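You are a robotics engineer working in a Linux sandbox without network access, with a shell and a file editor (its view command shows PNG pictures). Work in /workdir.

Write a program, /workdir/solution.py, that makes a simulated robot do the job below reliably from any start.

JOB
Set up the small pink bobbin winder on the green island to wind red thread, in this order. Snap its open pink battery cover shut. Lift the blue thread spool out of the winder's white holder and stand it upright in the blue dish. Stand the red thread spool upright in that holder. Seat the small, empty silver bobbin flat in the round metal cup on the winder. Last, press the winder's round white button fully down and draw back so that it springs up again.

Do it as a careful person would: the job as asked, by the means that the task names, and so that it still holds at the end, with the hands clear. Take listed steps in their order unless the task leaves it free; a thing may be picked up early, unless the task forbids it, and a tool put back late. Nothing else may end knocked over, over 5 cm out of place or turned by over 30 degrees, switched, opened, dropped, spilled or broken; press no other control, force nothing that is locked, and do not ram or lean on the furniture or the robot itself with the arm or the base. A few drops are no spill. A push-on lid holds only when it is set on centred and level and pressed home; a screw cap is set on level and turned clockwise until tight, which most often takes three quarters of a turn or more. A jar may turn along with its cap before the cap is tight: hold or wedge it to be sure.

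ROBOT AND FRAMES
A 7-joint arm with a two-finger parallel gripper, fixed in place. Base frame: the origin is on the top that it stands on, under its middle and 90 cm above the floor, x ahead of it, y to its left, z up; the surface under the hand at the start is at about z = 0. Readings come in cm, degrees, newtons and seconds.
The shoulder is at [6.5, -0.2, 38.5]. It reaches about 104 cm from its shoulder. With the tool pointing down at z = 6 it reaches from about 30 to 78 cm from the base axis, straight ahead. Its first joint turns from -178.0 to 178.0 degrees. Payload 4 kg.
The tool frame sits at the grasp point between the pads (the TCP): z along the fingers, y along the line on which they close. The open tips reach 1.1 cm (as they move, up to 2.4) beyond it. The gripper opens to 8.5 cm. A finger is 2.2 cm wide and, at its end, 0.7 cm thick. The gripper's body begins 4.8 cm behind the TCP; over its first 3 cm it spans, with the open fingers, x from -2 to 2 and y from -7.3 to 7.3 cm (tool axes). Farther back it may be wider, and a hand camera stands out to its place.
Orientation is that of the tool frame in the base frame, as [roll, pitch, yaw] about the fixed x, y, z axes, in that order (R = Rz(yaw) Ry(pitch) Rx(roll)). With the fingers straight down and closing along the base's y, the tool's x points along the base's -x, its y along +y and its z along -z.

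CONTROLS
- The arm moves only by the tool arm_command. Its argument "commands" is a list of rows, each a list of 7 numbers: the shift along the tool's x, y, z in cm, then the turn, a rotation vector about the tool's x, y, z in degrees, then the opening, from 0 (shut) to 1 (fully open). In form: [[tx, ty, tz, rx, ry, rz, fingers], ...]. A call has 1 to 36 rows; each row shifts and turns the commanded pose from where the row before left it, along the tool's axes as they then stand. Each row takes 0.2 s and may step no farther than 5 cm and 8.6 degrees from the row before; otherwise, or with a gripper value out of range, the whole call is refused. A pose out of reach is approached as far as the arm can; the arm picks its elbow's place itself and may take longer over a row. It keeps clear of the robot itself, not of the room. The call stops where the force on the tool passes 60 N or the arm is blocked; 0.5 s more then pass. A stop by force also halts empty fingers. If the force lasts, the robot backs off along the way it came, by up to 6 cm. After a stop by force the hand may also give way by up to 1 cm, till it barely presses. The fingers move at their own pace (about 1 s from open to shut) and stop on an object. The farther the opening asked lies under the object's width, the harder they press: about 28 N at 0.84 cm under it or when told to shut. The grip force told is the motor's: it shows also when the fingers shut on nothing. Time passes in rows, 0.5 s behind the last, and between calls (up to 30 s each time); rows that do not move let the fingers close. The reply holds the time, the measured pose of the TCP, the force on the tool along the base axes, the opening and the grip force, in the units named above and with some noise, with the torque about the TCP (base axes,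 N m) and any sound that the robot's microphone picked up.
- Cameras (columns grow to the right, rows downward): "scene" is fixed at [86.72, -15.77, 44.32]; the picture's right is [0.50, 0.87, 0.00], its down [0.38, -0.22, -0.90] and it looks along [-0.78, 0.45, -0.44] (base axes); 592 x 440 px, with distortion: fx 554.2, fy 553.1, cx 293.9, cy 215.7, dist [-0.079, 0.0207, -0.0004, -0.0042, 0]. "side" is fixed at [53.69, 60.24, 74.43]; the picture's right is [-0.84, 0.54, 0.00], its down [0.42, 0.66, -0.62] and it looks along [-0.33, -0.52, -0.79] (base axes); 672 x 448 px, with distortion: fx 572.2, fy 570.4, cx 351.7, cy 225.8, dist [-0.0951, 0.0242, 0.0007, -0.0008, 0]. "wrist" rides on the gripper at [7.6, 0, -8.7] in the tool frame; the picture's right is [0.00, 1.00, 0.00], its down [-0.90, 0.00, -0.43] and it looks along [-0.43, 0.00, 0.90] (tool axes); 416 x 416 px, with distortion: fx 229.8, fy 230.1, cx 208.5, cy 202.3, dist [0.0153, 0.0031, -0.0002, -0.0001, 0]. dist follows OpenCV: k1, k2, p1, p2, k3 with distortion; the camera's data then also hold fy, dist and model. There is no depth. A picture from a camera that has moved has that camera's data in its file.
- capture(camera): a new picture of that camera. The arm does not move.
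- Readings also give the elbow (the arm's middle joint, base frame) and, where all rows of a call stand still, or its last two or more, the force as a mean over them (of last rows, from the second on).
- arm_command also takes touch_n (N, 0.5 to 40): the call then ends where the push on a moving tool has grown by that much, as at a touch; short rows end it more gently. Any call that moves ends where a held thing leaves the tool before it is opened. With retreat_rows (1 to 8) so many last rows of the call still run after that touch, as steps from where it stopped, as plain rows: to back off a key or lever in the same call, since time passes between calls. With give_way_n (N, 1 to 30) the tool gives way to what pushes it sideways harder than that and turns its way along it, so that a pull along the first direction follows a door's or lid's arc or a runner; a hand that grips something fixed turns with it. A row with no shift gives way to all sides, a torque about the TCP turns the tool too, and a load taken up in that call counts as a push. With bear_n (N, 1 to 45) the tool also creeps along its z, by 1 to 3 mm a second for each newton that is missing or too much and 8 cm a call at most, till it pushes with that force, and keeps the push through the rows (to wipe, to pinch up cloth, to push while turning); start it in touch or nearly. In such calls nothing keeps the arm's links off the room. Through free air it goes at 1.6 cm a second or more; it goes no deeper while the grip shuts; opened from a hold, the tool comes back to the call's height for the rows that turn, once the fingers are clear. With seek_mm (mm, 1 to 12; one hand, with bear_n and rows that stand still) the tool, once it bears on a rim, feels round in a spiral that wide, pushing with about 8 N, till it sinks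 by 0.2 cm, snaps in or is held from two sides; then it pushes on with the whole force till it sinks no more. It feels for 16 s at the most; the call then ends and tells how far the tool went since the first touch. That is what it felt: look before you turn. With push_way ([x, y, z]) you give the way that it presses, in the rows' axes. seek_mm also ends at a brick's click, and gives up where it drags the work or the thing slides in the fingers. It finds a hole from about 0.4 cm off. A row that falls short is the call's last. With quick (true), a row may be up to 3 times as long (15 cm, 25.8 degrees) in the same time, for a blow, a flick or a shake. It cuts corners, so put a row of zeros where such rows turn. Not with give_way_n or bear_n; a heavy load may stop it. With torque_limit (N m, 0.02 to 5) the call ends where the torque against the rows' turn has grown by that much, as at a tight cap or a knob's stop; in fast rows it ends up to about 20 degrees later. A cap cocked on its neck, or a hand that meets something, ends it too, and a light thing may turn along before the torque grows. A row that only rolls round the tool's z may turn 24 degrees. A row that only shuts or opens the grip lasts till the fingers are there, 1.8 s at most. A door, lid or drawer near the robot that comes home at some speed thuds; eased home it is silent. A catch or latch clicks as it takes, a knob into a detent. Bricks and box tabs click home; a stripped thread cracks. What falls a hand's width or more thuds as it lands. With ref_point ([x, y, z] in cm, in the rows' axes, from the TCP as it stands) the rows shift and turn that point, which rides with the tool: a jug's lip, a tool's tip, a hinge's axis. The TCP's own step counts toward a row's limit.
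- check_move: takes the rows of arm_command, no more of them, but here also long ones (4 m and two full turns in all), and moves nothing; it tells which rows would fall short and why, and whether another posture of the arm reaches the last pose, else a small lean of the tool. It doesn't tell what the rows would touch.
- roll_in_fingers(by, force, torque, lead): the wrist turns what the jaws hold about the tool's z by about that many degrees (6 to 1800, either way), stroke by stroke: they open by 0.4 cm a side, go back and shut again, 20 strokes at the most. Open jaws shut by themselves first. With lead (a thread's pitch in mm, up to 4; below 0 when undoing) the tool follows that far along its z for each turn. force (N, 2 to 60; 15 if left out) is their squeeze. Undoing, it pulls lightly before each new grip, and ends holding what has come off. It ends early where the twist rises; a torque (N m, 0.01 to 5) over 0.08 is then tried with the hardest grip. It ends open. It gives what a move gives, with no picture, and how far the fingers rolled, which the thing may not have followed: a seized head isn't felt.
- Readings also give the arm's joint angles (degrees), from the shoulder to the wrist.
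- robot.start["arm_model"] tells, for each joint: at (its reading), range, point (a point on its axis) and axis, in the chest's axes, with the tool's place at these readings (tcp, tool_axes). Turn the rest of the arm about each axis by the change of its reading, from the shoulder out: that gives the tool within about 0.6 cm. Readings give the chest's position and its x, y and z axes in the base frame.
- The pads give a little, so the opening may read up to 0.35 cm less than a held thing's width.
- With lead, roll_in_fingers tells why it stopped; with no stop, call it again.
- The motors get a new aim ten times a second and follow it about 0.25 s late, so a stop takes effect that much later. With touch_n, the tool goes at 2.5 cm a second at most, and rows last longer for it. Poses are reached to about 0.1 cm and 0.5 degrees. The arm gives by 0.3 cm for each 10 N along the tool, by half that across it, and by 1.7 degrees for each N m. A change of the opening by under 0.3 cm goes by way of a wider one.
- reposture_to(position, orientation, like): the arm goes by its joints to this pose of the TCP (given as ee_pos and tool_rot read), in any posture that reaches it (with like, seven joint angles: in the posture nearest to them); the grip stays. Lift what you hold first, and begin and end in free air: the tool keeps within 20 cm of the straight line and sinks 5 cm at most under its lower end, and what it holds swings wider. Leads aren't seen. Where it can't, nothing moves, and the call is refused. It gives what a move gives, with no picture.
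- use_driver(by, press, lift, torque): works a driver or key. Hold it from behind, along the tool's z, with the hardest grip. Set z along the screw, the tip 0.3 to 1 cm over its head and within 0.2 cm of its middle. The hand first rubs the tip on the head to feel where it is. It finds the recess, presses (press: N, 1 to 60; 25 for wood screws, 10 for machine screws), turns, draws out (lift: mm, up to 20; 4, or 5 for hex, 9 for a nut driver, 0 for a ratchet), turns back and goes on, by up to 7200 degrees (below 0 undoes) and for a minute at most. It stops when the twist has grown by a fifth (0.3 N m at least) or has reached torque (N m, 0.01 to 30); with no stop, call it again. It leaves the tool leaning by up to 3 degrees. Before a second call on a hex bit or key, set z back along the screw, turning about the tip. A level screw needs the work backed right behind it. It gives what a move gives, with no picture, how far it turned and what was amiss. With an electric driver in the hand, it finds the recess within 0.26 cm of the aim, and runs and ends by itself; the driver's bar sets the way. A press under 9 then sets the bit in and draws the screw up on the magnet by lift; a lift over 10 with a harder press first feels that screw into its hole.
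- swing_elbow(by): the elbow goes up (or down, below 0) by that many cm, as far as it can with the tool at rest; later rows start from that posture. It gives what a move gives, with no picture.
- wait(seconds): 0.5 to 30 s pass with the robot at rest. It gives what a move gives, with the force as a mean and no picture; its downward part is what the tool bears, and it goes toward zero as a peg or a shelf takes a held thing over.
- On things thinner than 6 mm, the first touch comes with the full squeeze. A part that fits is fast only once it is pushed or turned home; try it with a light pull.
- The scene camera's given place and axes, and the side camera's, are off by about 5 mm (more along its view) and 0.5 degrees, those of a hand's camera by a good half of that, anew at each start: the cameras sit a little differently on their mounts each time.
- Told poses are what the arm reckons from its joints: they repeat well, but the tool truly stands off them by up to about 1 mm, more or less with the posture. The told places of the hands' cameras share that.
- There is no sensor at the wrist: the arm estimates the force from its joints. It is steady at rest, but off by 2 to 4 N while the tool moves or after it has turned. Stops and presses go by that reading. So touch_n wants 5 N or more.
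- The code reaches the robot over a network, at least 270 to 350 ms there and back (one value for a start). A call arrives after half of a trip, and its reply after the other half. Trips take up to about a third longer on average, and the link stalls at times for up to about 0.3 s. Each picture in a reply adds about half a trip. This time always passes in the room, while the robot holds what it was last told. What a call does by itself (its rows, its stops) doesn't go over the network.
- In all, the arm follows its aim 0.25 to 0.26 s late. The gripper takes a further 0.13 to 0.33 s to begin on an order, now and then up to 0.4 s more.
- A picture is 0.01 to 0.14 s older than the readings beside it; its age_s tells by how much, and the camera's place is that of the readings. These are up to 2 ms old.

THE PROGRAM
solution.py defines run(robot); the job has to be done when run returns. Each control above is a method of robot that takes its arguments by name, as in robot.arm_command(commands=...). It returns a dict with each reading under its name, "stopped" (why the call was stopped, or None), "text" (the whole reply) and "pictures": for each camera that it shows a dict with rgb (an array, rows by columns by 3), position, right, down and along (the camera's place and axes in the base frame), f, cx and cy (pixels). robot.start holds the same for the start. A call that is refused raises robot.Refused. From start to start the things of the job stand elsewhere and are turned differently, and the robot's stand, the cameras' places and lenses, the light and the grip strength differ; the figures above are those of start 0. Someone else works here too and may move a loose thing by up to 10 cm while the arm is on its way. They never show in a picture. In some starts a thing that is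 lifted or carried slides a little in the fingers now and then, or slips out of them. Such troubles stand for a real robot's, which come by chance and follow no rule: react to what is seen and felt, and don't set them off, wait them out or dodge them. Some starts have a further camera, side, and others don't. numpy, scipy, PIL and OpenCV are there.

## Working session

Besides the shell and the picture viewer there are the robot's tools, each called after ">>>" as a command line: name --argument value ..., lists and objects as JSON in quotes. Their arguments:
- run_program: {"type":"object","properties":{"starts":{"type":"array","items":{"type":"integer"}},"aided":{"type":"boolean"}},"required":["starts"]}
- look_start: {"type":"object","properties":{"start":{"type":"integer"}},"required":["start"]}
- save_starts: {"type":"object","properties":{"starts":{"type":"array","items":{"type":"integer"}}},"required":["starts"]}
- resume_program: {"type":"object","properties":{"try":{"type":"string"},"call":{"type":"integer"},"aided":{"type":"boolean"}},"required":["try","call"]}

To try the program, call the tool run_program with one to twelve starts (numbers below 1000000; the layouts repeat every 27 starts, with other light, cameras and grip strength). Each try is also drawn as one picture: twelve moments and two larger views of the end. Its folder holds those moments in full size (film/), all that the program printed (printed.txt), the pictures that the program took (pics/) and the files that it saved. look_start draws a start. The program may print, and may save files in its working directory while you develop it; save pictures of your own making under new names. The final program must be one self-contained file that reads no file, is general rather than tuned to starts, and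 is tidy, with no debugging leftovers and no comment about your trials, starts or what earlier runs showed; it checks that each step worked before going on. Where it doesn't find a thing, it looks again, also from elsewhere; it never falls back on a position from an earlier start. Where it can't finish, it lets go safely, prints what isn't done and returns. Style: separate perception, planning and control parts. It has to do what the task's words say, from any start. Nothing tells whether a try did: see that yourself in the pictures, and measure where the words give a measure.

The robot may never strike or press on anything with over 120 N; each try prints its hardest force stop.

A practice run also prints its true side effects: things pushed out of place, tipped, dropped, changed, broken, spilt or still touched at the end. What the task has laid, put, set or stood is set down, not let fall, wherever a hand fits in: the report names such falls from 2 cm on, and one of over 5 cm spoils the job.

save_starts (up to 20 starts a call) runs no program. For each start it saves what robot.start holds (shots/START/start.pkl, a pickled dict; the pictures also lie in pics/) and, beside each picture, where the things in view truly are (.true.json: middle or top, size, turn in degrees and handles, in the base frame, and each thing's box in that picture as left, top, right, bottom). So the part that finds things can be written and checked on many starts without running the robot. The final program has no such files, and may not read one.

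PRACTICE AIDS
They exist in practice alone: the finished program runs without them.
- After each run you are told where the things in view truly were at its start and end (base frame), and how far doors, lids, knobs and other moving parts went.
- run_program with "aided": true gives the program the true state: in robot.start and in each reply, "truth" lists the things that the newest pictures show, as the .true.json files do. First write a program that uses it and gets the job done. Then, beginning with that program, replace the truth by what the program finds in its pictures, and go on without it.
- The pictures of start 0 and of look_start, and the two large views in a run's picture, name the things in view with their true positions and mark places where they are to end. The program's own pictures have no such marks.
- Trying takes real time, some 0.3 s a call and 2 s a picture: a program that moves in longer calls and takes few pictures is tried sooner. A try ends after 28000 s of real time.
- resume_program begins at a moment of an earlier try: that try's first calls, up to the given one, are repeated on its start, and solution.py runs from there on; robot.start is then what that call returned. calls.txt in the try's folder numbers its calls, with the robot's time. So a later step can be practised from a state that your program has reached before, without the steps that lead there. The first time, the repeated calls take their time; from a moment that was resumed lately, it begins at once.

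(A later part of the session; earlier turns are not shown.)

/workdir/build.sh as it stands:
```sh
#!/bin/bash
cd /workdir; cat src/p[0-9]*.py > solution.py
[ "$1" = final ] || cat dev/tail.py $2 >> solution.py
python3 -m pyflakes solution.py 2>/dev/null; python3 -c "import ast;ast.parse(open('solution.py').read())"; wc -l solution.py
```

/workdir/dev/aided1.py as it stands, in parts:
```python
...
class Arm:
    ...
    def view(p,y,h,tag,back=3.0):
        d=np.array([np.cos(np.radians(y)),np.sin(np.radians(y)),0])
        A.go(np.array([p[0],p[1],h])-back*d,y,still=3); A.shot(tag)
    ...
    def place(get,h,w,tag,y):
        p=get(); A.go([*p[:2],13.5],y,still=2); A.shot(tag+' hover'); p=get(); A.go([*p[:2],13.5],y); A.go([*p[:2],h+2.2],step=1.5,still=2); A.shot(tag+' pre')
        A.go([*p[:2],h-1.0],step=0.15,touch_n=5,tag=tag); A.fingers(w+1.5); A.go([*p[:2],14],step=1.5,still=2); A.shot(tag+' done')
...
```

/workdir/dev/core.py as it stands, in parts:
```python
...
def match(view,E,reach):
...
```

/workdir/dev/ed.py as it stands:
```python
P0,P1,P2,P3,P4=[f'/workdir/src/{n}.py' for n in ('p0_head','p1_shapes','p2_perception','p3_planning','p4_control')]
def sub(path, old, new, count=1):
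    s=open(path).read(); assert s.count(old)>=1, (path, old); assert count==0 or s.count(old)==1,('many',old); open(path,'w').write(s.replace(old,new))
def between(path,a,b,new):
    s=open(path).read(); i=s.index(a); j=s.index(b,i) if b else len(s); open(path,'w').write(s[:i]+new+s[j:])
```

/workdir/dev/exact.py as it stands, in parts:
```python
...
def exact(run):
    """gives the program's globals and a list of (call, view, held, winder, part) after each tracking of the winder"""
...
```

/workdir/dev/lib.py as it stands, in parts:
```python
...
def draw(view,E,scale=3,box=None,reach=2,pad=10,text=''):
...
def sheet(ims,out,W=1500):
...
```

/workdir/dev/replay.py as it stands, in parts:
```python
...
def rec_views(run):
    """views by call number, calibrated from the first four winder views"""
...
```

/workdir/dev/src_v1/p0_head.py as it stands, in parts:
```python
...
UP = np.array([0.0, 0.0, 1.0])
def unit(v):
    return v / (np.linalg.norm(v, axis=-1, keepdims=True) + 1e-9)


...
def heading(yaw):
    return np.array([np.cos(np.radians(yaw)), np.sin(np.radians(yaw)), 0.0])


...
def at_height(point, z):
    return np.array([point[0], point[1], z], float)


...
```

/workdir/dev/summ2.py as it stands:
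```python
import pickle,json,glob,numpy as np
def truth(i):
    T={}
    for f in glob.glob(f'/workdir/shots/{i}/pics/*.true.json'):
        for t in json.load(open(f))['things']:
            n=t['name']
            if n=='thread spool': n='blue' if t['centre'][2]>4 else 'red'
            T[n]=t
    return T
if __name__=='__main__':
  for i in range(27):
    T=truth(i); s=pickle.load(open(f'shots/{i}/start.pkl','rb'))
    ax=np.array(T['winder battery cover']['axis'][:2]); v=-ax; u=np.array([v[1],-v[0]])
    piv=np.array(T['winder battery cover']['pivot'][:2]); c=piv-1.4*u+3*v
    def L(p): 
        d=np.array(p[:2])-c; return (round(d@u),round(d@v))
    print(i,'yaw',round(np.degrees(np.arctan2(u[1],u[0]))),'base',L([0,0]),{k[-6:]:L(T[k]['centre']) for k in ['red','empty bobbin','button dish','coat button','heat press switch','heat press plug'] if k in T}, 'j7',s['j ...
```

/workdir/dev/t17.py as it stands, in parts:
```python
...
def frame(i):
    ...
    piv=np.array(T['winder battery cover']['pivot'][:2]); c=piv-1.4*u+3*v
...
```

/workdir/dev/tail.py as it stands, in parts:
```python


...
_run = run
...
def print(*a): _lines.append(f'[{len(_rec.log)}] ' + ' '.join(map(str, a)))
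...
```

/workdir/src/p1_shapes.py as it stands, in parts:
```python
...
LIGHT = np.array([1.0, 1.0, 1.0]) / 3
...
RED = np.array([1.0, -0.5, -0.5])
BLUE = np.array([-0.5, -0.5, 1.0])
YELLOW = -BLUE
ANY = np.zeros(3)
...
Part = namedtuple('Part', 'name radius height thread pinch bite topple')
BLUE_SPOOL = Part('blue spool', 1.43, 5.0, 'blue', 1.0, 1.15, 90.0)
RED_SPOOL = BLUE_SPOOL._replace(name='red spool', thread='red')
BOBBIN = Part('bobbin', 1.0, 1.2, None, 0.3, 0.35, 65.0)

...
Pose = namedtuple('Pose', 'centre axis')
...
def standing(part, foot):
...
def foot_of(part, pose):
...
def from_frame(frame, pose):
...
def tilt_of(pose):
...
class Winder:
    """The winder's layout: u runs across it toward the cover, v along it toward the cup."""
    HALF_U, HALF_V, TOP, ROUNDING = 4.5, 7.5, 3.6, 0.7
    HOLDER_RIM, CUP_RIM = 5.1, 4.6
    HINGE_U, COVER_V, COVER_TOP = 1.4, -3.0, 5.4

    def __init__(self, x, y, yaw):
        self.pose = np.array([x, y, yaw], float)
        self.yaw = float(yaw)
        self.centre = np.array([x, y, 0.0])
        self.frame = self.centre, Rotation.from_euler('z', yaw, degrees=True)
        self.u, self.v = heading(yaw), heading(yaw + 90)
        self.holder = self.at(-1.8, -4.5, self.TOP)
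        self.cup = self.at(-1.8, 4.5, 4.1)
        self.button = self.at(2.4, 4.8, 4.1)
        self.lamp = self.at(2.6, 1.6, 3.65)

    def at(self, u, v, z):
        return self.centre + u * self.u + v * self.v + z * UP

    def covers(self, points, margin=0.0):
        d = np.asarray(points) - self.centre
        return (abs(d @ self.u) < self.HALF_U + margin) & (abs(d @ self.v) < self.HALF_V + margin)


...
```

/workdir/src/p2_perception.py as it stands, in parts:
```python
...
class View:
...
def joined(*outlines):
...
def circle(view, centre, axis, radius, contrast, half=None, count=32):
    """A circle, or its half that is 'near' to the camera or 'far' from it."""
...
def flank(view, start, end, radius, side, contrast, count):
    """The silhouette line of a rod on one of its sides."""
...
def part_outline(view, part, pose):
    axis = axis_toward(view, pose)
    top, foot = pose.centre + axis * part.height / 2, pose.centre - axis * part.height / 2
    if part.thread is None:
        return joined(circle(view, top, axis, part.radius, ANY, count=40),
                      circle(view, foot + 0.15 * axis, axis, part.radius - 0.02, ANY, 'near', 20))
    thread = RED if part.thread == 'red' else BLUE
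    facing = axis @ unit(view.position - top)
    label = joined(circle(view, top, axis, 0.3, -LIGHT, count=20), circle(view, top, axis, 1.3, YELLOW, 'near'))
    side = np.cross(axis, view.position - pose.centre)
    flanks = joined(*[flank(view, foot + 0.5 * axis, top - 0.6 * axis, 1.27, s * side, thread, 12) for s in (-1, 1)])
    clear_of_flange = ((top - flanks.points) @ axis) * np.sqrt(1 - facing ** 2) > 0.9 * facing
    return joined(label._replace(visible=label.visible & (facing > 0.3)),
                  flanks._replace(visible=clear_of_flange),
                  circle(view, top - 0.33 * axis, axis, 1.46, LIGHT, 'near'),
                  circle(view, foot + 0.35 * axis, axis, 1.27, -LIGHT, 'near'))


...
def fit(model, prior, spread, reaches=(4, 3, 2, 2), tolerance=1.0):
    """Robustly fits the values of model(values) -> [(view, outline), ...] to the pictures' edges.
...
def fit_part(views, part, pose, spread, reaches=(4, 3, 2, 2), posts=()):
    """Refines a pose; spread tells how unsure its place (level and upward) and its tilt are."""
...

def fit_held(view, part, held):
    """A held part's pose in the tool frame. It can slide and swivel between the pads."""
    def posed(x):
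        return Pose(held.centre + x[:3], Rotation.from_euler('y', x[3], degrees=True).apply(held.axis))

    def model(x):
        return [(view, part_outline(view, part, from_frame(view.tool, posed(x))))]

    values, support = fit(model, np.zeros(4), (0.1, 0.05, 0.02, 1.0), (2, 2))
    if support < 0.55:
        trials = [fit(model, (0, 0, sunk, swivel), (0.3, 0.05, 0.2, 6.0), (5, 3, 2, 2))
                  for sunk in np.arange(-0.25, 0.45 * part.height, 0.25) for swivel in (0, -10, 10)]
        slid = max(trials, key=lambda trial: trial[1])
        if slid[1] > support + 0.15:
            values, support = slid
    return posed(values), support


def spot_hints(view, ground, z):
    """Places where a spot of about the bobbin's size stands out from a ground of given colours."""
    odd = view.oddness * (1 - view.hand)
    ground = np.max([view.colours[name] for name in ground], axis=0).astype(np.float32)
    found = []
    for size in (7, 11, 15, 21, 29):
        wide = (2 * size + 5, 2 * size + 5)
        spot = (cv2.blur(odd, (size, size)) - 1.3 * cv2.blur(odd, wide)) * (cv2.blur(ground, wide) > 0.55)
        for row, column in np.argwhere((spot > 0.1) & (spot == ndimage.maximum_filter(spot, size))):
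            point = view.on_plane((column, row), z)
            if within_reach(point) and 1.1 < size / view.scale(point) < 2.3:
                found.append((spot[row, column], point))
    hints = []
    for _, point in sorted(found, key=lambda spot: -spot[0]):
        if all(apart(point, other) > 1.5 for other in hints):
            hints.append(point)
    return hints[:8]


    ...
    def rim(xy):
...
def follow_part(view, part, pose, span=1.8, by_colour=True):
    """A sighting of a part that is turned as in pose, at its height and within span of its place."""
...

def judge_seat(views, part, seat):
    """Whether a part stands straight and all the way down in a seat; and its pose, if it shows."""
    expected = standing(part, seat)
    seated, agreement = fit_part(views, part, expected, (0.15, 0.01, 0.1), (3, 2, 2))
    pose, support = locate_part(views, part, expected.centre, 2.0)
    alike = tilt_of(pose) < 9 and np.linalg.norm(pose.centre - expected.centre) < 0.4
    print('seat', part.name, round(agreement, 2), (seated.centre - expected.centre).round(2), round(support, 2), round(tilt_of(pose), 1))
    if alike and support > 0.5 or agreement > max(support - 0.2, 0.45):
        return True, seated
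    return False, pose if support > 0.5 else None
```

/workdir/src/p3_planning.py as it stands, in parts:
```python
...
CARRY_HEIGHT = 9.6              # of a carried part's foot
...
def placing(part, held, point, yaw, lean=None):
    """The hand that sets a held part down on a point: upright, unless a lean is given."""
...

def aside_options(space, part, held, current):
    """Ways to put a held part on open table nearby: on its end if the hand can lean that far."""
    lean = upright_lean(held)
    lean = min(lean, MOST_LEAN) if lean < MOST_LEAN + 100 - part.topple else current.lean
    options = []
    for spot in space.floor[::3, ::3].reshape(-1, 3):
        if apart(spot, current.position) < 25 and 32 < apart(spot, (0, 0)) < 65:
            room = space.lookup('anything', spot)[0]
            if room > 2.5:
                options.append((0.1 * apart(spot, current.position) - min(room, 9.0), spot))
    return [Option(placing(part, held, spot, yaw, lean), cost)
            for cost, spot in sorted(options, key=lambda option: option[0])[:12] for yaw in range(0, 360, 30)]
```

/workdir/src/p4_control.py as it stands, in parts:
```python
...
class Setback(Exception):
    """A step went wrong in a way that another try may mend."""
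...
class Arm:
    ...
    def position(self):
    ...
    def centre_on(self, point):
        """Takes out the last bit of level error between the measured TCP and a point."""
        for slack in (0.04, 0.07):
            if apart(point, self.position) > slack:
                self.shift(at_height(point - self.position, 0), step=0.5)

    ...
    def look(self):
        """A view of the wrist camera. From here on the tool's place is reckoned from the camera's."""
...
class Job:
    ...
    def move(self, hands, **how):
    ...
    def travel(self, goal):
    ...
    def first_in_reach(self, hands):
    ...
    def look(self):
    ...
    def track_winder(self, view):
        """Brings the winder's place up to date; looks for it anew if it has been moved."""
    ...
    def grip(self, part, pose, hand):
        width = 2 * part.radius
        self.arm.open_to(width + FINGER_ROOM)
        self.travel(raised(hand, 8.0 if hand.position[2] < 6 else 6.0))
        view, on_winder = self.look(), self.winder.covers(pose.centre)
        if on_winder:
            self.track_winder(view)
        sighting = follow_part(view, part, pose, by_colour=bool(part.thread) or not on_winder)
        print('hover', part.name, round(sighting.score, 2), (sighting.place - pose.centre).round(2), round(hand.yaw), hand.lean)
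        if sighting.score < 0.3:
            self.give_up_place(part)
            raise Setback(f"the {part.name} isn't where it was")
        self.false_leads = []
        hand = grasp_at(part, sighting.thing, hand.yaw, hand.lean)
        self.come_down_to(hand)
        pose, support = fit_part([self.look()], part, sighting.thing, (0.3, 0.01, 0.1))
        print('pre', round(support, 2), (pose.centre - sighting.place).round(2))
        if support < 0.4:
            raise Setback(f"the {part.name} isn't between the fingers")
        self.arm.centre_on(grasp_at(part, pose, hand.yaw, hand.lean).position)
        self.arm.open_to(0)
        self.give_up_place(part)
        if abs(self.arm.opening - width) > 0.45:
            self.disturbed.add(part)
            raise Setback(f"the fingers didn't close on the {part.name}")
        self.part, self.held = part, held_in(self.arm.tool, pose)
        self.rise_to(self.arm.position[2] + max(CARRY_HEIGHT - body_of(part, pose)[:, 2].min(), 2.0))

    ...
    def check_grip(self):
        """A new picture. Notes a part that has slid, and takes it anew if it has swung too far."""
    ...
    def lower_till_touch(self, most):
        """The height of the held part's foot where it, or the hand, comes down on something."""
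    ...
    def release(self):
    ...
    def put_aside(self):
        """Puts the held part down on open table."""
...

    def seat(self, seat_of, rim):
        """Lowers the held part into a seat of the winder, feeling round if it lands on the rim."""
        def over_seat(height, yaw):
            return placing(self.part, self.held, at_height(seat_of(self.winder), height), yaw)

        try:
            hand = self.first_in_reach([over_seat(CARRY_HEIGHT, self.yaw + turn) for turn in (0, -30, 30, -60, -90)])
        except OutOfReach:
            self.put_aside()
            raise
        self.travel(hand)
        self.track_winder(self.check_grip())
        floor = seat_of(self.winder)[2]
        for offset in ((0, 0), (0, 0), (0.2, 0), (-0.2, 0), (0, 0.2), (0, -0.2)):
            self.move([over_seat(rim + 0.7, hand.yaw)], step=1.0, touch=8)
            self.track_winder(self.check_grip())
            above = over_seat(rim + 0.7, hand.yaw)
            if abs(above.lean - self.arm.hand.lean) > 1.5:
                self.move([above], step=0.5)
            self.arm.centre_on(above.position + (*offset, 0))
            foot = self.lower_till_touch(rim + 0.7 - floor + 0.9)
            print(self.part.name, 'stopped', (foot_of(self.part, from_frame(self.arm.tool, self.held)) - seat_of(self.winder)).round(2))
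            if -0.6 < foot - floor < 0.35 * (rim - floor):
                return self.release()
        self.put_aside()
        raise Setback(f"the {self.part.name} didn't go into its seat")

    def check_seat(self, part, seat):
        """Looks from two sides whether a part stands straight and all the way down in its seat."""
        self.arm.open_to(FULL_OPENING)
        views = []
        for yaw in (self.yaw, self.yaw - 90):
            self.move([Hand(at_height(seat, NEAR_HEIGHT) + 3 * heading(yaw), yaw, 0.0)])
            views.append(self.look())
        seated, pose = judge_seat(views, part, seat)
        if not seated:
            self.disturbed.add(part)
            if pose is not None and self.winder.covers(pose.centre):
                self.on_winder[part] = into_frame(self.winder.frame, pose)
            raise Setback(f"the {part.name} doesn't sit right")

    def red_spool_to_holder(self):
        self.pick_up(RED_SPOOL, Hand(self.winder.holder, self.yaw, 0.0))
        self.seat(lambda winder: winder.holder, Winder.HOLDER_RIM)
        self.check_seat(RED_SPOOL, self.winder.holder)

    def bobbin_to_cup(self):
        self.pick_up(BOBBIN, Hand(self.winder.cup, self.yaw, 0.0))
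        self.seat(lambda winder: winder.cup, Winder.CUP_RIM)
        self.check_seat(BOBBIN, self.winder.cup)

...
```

```bash
cd /workdir && PYTHONPATH=dev python3 - <<'E'
from ed import *
between(P2,"def fit_held(","def spot_hints",'''def fit_held(view, part, held):
    """A held part's pose in the tool frame. It can slide down and swivel between the pads."""
    ways = np.array([[1.0, 0, 0], [0, 1.0, 0], view.tool[1].inv().apply(-UP)])

    def posed(x):
        return Pose(held.centre + x[:3] @ ways, Rotation.from_euler('y', x[3], degrees=True).apply(held.axis))

    def model(x):
        return [(view, part_outline(view, part, from_frame(view.tool, posed(x))))]

    values, support = fit(model, np.zeros(4), (0.1, 0.05, 0.02, 1.0), (2, 2))
    if values[0] > 0.07:    # A slide down looks much the same as a shift toward the camera.
        values, support = fit(model, (0, 0, 1.3 * values[0], 0), (0.02, 0.05, 0.3, 1.0), (2, 2))
    if support < 0.55:
        trials = [fit(model, (0, 0, sunk, swivel), (0.05, 0.05, 0.3, 6.0), (5, 3, 2, 2))
                  for sunk in np.arange(-0.25, 0.45 * part.height, 0.25) for swivel in (0, -10, 10)]
        slid = max(trials, key=lambda trial: trial[1])
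        if slid[1] > support + 0.15:
            values, support = slid
    return posed(values), support


''')
sub(P2,"""support




def judge_seat""","""support


def judge_seat""")
sub(P2,"    alike = tilt_of(pose) < 9","    agrees = tilt_of(pose) < 9")
sub(P2,"    if alike and support","    if agrees and support")
sub(P4,"for slack in (0.04, 0.07):","for slack in (0.04, 0.05, 0.07):")
between(P4,"    def seat(self","    def check_seat",'''    def seat(self, seat_of, rim, play):
        """Lowers the held part into a seat of the winder, feeling round if it lands on the rim."""
        def over_seat(height, yaw):
            return placing(self.part, self.held, at_height(seat_of(self.winder), height), yaw)

        try:
            hand = self.first_in_reach([over_seat(CARRY_HEIGHT, self.yaw + turn) for turn in (0, -30, 30, -60, -90)])
        except OutOfReach:
            self.put_aside()
            raise
        self.travel(hand)
        self.track_winder(self.check_grip())
        floor = seat_of(self.winder)[2]
        for offset in feeling_pattern(hand.yaw, play):
            self.move([over_seat(rim + 0.5, hand.yaw)], step=1.0, touch=8)
            self.track_winder(self.check_grip())
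            above = over_seat(rim + 0.5, hand.yaw)
            if abs(above.lean - self.arm.hand.lean) > 1.5 or abs(above.position[2] - self.arm.position[2]) > 0.2:
                self.move([above], step=0.5)
            self.arm.centre_on(above.position + offset)
            foot = self.lower_till_touch(rim + 0.5 - floor + 0.9)
            print(self.part.name, 'stopped', (foot_of(self.part, from_frame(self.arm.tool, self.held)) - seat_of(self.winder)).round(2))
            if -0.6 < foot - floor < 0.35 * (rim - floor):
                return self.release()
        self.put_aside()
        raise Setback(f"the {self.part.name} didn't go into its seat")

''')
sub(P4,"Winder.HOLDER_RIM)\n","Winder.HOLDER_RIM, Winder.HOLDER_PLAY)\n")
sub(P4,"Winder.CUP_RIM)\n","Winder.CUP_RIM, Winder.CUP_PLAY)\n")
sub(P1,"    HOLDER_RIM, CUP_RIM = 5.1, 4.6\n","    HOLDER_RIM, CUP_RIM = 5.1, 4.6\n    HOLDER_PLAY, CUP_PLAY = 0.22, 0.13\n")
sub(P3,"def aside_options(",'''def feeling_pattern(yaw, play):
    """Offsets at which to try a seat; the camera is least sure along its own direction."""
    steps = ((0, 0), (0, 0), (1, 0), (-1, 0), (0, 1), (0, -1), (2, 0), (-2, 0))
    return [play * (along * heading(yaw) + across * heading(yaw + 90)) for along, across in steps]


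def aside_options(''')
E
cat > dev/t28.py <<'E'
from exact import *
import sys
G,out,V=exact('012_start18')
from lib import *
ims=[]
for i in sorted(V):
    if 104<i<121:
        v=V[i]; pose=standing(RED_SPOOL,np.array([68.2,7.6,0]))
        if v.tool[0][2]>13.5 or i>115: continue
        if i>113: continue
        s=follow_part(v,RED_SPOOL,pose); print(i,v.tool[0].round(1),v.opening,round(s.score,2),s.place.round(2), fit_part([v],RED_SPOOL,s.thing,(.3,.01,.1))[1])
        ims.append(draw(v,part_outline(v,RED_SPOOL,s.thing),5,pad=25,text=str(i)))
for i,v,h,w,p in out:
    if i==120: ims.append(draw(v,part_outline(v,RED_SPOOL,from_frame(v.tool,h)),5,pad=25,text=str(i)))
sheet(ims,'a.png',1700)
E
cd dev && python3 t28.py; grep -n "\[1[01][0-9]\]" ../runs/012_start18/notes.txt
```

```text
108 [67.5  7.2 12.5] 5.19 0.95 [68.29  7.64  2.5 ] 0.9529411764705882
110 [67.6  7.2  4.5] 5.19 0.51 [68.52  7.73  2.5 ] 0.4943820224719101
20:[108] hover red spool 0.95 [0.08 0.11 0.  ] -150 28.0
21:[110] pre 0.4 [0.04 0.05 0.  ]
22:[114] held 0.86 [ 0.12 -0.06 -0.29] 27.0
```

View /workdir/dev/a.png

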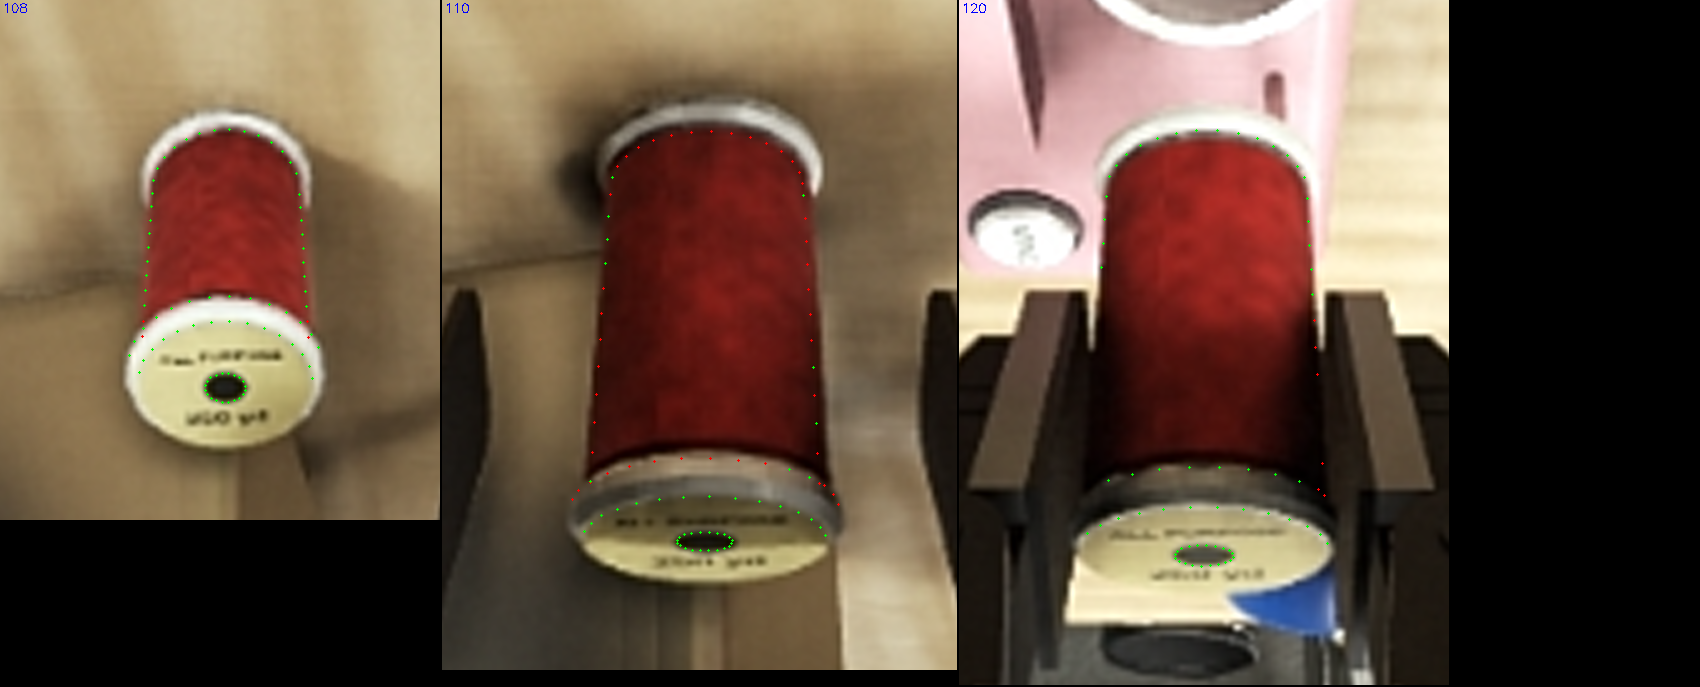

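```bash
cd /workdir/dev && cat > t29.py <<'E'
from replay import *
np.set_printoptions(suppress=True,linewidth=170)
import re
for run in ('012_start18','012_start0','012_start4','011_start21','011_start4','010_start2'):
    V,W=rec_views(run); notes=open(f'../runs/{run}/notes.txt').read()
    v=[v for v in V.values() if v.tool][-1]; print(run,'mount',((v.position-v.told[0])@v.told[1].T).round(2))
    part=None
    for l in notes.split('\n'):
        m=re.match(r'\[(\d+)\] hover (\w+)',l)
        if m: part={'blue':BLUE_SPOOL,'red':RED_SPOOL,'bobbin':BOBBIN}[m[2]]; hv=V[int(m[1])]
        m=re.match(r'\[(\d+)\] pre',l)
        if m and part.thread:
            v=V[int(m[1])]; z=3.6 if part is BLUE_SPOOL else 0
            s=follow_part(v,part,standing(part,at_height(v.tool[0],z)),by_colour=False)
            p,sup=fit_part([v],part,s.thing,(1,1,.1),(4,3,2,2))
            h=follow_part(hv,part,s.thing,by_colour=False); p2,sup2=fit_part([hv],part,h.thing,(1,1,.1),(4,3,2,2))
            p3,sup3=fit_part([v,hv],part,h.thing,(1,1,.1),(4,3,2,2))
            print('  ',part.name,'lean',round(v.tool[1].as_euler('xyz',degrees=True)[1]),'sup',round(s.score,2),'free',(p.centre-s.place).round(2),round(sup,2),'hover free z',round(p2.centre[2]-s.place[2],2),'both',round(p3.centre[2]-s.place[2],2),round(sup3,2))
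E
python3 t29.py
```

```text
012_start18 mount [ 0.19  0.15 -0.7 ]
   blue spool lean 0 sup 0.82 free [ 0.04 -0.04  0.08] 0.84 hover free z 0.09 both 0.15 0.82
   red spool lean 28 sup 0.49 free [-0.36 -0.19  0.15] 0.79 hover free z 0.08 both 0.12 0.86
012_start0 mount [-0.08  0.   -0.43]
   blue spool lean 0 sup 0.78 free [-0.  0. -0.] 0.78 hover free z 0.07 both 0.07 0.74
   red spool lean 0 sup 0.95 free [-0.   -0.    0.01] 0.94 hover free z -0.25 both 0.03 0.92
012_start4 mount [ 0.24 -0.11 -0.13]
   blue spool lean 0 sup 0.79 free [-0.   -0.06  0.08] 0.82 hover free z -0.03 both 0.13 0.83
   red spool lean 20 sup 0.18 free [-0.3  -0.1   0.15] 0.21 hover free z -0.0 both 0.02 0.49
   red spool lean 10 sup 0.86 free [-0.13  0.    0.11] 0.87 hover free z -0.04 both 0.11 0.91
   red spool lean 10 sup 0.86 free [-0.08  0.    0.07] 0.87 hover free z -0.07 both 0.04 0.91
011_start21 mount [-0.04  0.2  -0.32]
   blue spool lean 0 sup 0.8 free [ 0.   -0.1   0.13] 0.8 hover free z -0.03 both 0.2 0.82
   red spool lean 10 sup 0.74 free [-0.1   0.09  0.12] 0.82 hover free z 0.07 both 0.11 0.88
011_start4 mount [ 0.24 -0.06 -0.13]
   blue spool lean 0 sup 0.83 free [-0.   -0.04  0.05] 0.84 hover free z -0.04 both 0.17 0.77
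   red spool lean 10 sup 0.8 free [-0.12 -0.03  0.11] 0.83 hover free z 0.0 both 0.1 0.89
010_start2 mount [ 0.15 -0.01 -0.03]
   blue spool lean 0 sup 0.83 free [ 0.   -0.04  0.05] 0.8 hover free z -0.03 both 0.08 0.74
   red spool lean 0 sup 0.73 free [ 0.02 -0.03  0.05] 0.73 hover free z -0.2 both 0.04 0.84
```

```bash
cd /workdir/dev && cat > t30.py <<'E'
from replay import *
np.set_printoptions(suppress=True,linewidth=170)
import re
S=[];B=[]
for run in ('012_start18','012_start0','012_start4','011_start21','011_start4','010_start2'):
    V,W=rec_views(run); notes=open(f'../runs/{run}/notes.txt').read()
    for l in notes.split('\n'):
        m=re.match(r'\[(\d+)\] hover (\w+)',l)
        if m: part={'blue':BLUE_SPOOL,'red':RED_SPOOL,'bobbin':BOBBIN}[m[2]]; hv=V[int(m[1])]
        m=re.match(r'\[(\d+)\] pre (\S+)',l)
        if m and float(m[2])>.35:
            v=V[int(m[1])]; z=3.6 if part is BLUE_SPOOL else 0
            h=follow_part(hv,part,standing(part,at_height(v.tool[0],z)),2.5,by_colour=False)
            (S if part.thread else B).append((part,h.thing,[hv,v]))
def outl(view,part,c,p):
    axis=UP; top,foot=c+axis*2.5,c-axis*2.5
    thread = RED if part.thread == 'red' else BLUE
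    facing = axis @ unit(view.position - top)
    label = joined(circle(view, top+p[0]*UP, axis, p[6], -LIGHT, count=20), circle(view, top+p[0]*UP, axis, p[1], YELLOW, 'near'))
    side = np.cross(axis, view.position - c)
    flanks = joined(*[flank(view, foot + 0.5 * axis, top - 0.6 * axis, p[2], s * side, thread, 12) for s in (-1, 1)])
    clear = ((top - flanks.points) @ axis) * np.sqrt(1 - facing ** 2) > 0.9 * facing
    return joined(label._replace(visible=label.visible & (facing > 0.3)),flanks._replace(visible=clear),
                  circle(view, top - p[3] * axis, axis, p[4], LIGHT, 'near'),circle(view, foot + p[5] * axis, axis, p[2], -LIGHT, 'near'))
p0=[0,1.3,1.27,.33,1.46,.35,.3]
def model(x):
    return [(v,outl(v,part,pose.centre+(*x[7+2*k:9+2*k],0),x[:7])) for k,(part,pose,vs) in enumerate(S) for v in vs]
x,s=fit(model,p0+[0]*2*len(S),[1e-4]*7+[.5]*2*len(S),(4,3,2)); print(s)
x,s=fit(model,x,[.3]*7+[.5]*2*len(S),(4,3,2,2)); print(x[:7].round(3),s)
def ob(view,c,p):
    return joined(circle(view, c+(.6+p[0])*UP, UP, p[1], ANY, count=40),circle(view, c+(p[2]-.6)*UP, UP, p[3], ANY, 'near', 20))
def model(x):
    return [(v,ob(v,pose.centre+(*x[4+2*k:6+2*k],0),x[:4])) for k,(part,pose,vs) in enumerate(B) for v in vs]
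x,s=fit(model,[0,1,.15,.98]+[0]*2*len(B),[1e-4]*4+[.5]*2*len(B),(4,3,2)); print(s,len(B))
x,s=fit(model,x,[.3]*4+[.5]*2*len(B),(3,2,2,2)); print(x[:4].round(3),s)
E
python3 t30.py
```

```text
0.8106565176022835
[0.116 1.285 1.295 0.228 1.43  0.537 0.297] 0.8751786565030967
0.8875638841567292 6
[-0.     1.016  0.315  1.031] 0.9063032367972743
```

```bash
cd /workdir && PYTHONPATH=dev python3 - <<'E'
from ed import *
sub(P2,"""    label = joined(circle(view, top, axis, 0.3, -LIGHT, count=20), circle(view, top, axis, 1.3, YELLOW, 'near'))
""","""    paper = top + 0.1 * axis
    label = joined(circle(view, paper, axis, 0.3, -LIGHT, count=20), circle(view, paper, axis, 1.285, YELLOW, 'near'))
""")
sub(P2,"top - 0.6 * axis, 1.27, s * side","top - 0.6 * axis, 1.29, s * side")
sub(P2,"circle(view, top - 0.33 * axis, axis, 1.46, LIGHT, 'near')","circle(view, top - 0.24 * axis, axis, 1.43, LIGHT, 'near')")
sub(P2,"circle(view, foot + 0.35 * axis, axis, 1.27, -LIGHT, 'near')","circle(view, foot + 0.5 * axis, axis, 1.29, -LIGHT, 'near')")
sub(P2,"circle(view, foot + 0.15 * axis, axis, part.radius - 0.02, ANY, 'near', 20)","circle(view, foot + 0.2 * axis, axis, part.radius - 0.02, ANY, 'near', 20)")
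sub(P1,"Part('bobbin', 1.0, 1.2,","Part('bobbin', 1.02, 1.2,")
sub(P4,"fit_part([self.look()], part, sighting.thing, (0.3, 0.01, 0.1))","fit_part([self.look()], part, sighting.thing, (0.3, 0.03 if part.thread else 0.01, 0.1))")
E
cd dev && python3 t29.py; cd .. && ./build.sh
```

```text
012_start18 mount [ 0.19  0.15 -0.7 ]
   blue spool lean 0 sup 0.93 free [ 0.04 -0.03  0.07] 0.93 hover free z 0.11 both 0.09 0.89
   red spool lean 28 sup 0.82 free [-0.08 -0.05  0.06] 0.82 hover free z 0.0 both 0.02 0.89
012_start0 mount [-0.08  0.   -0.43]
   blue spool lean 0 sup 0.83 free [ 0.    0.04 -0.05] 0.87 hover free z 0.21 both 0.02 0.81
   red spool lean 0 sup 0.92 free [ 0.06  0.01 -0.08] 0.94 hover free z -0.41 both -0.07 0.94
012_start4 mount [ 0.24 -0.11 -0.13]
   blue spool lean 0 sup 0.94 free [-0.   -0.04  0.06] 0.89 hover free z 0.15 both 0.07 0.88
   red spool lean 20 sup 0.17 free [-0.31 -0.07  0.17] 0.22 hover free z -0.09 both -0.07 0.5
   red spool lean 10 sup 0.9 free [-0.03 -0.    0.02] 0.9 hover free z -0.14 both 0.02 0.94
   red spool lean 10 sup 0.86 free [ 0.02 -0.   -0.02] 0.86 hover free z -0.18 both -0.05 0.93
011_start21 mount [-0.04  0.2  -0.32]
   blue spool lean 0 sup 0.9 free [ 0.   -0.04  0.06] 0.9 hover free z 0.05 both 0.13 0.85
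   red spool lean 10 sup 0.82 free [-0.03  0.03  0.04] 0.82 hover free z -0.01 both 0.01 0.9
011_start4 mount [ 0.24 -0.06 -0.13]
   blue spool lean 0 sup 0.88 free [-0.   -0.01  0.01] 0.88 hover free z 0.14 both 0.11 0.84
   red spool lean 10 sup 0.86 free [-0.03 -0.01  0.02] 0.86 hover free z -0.12 both 0.01 0.91
010_start2 mount [ 0.15 -0.01 -0.03]
   blue spool lean 0 sup 0.89 free [ 0.   -0.02  0.02] 0.85 hover free z 0.08 both 0.02 0.81
   red spool lean 0 sup 0.77 free [ 0. -0.  0.] 0.77 hover free z -0.19 both -0.04 0.85
1706 solution.py
```

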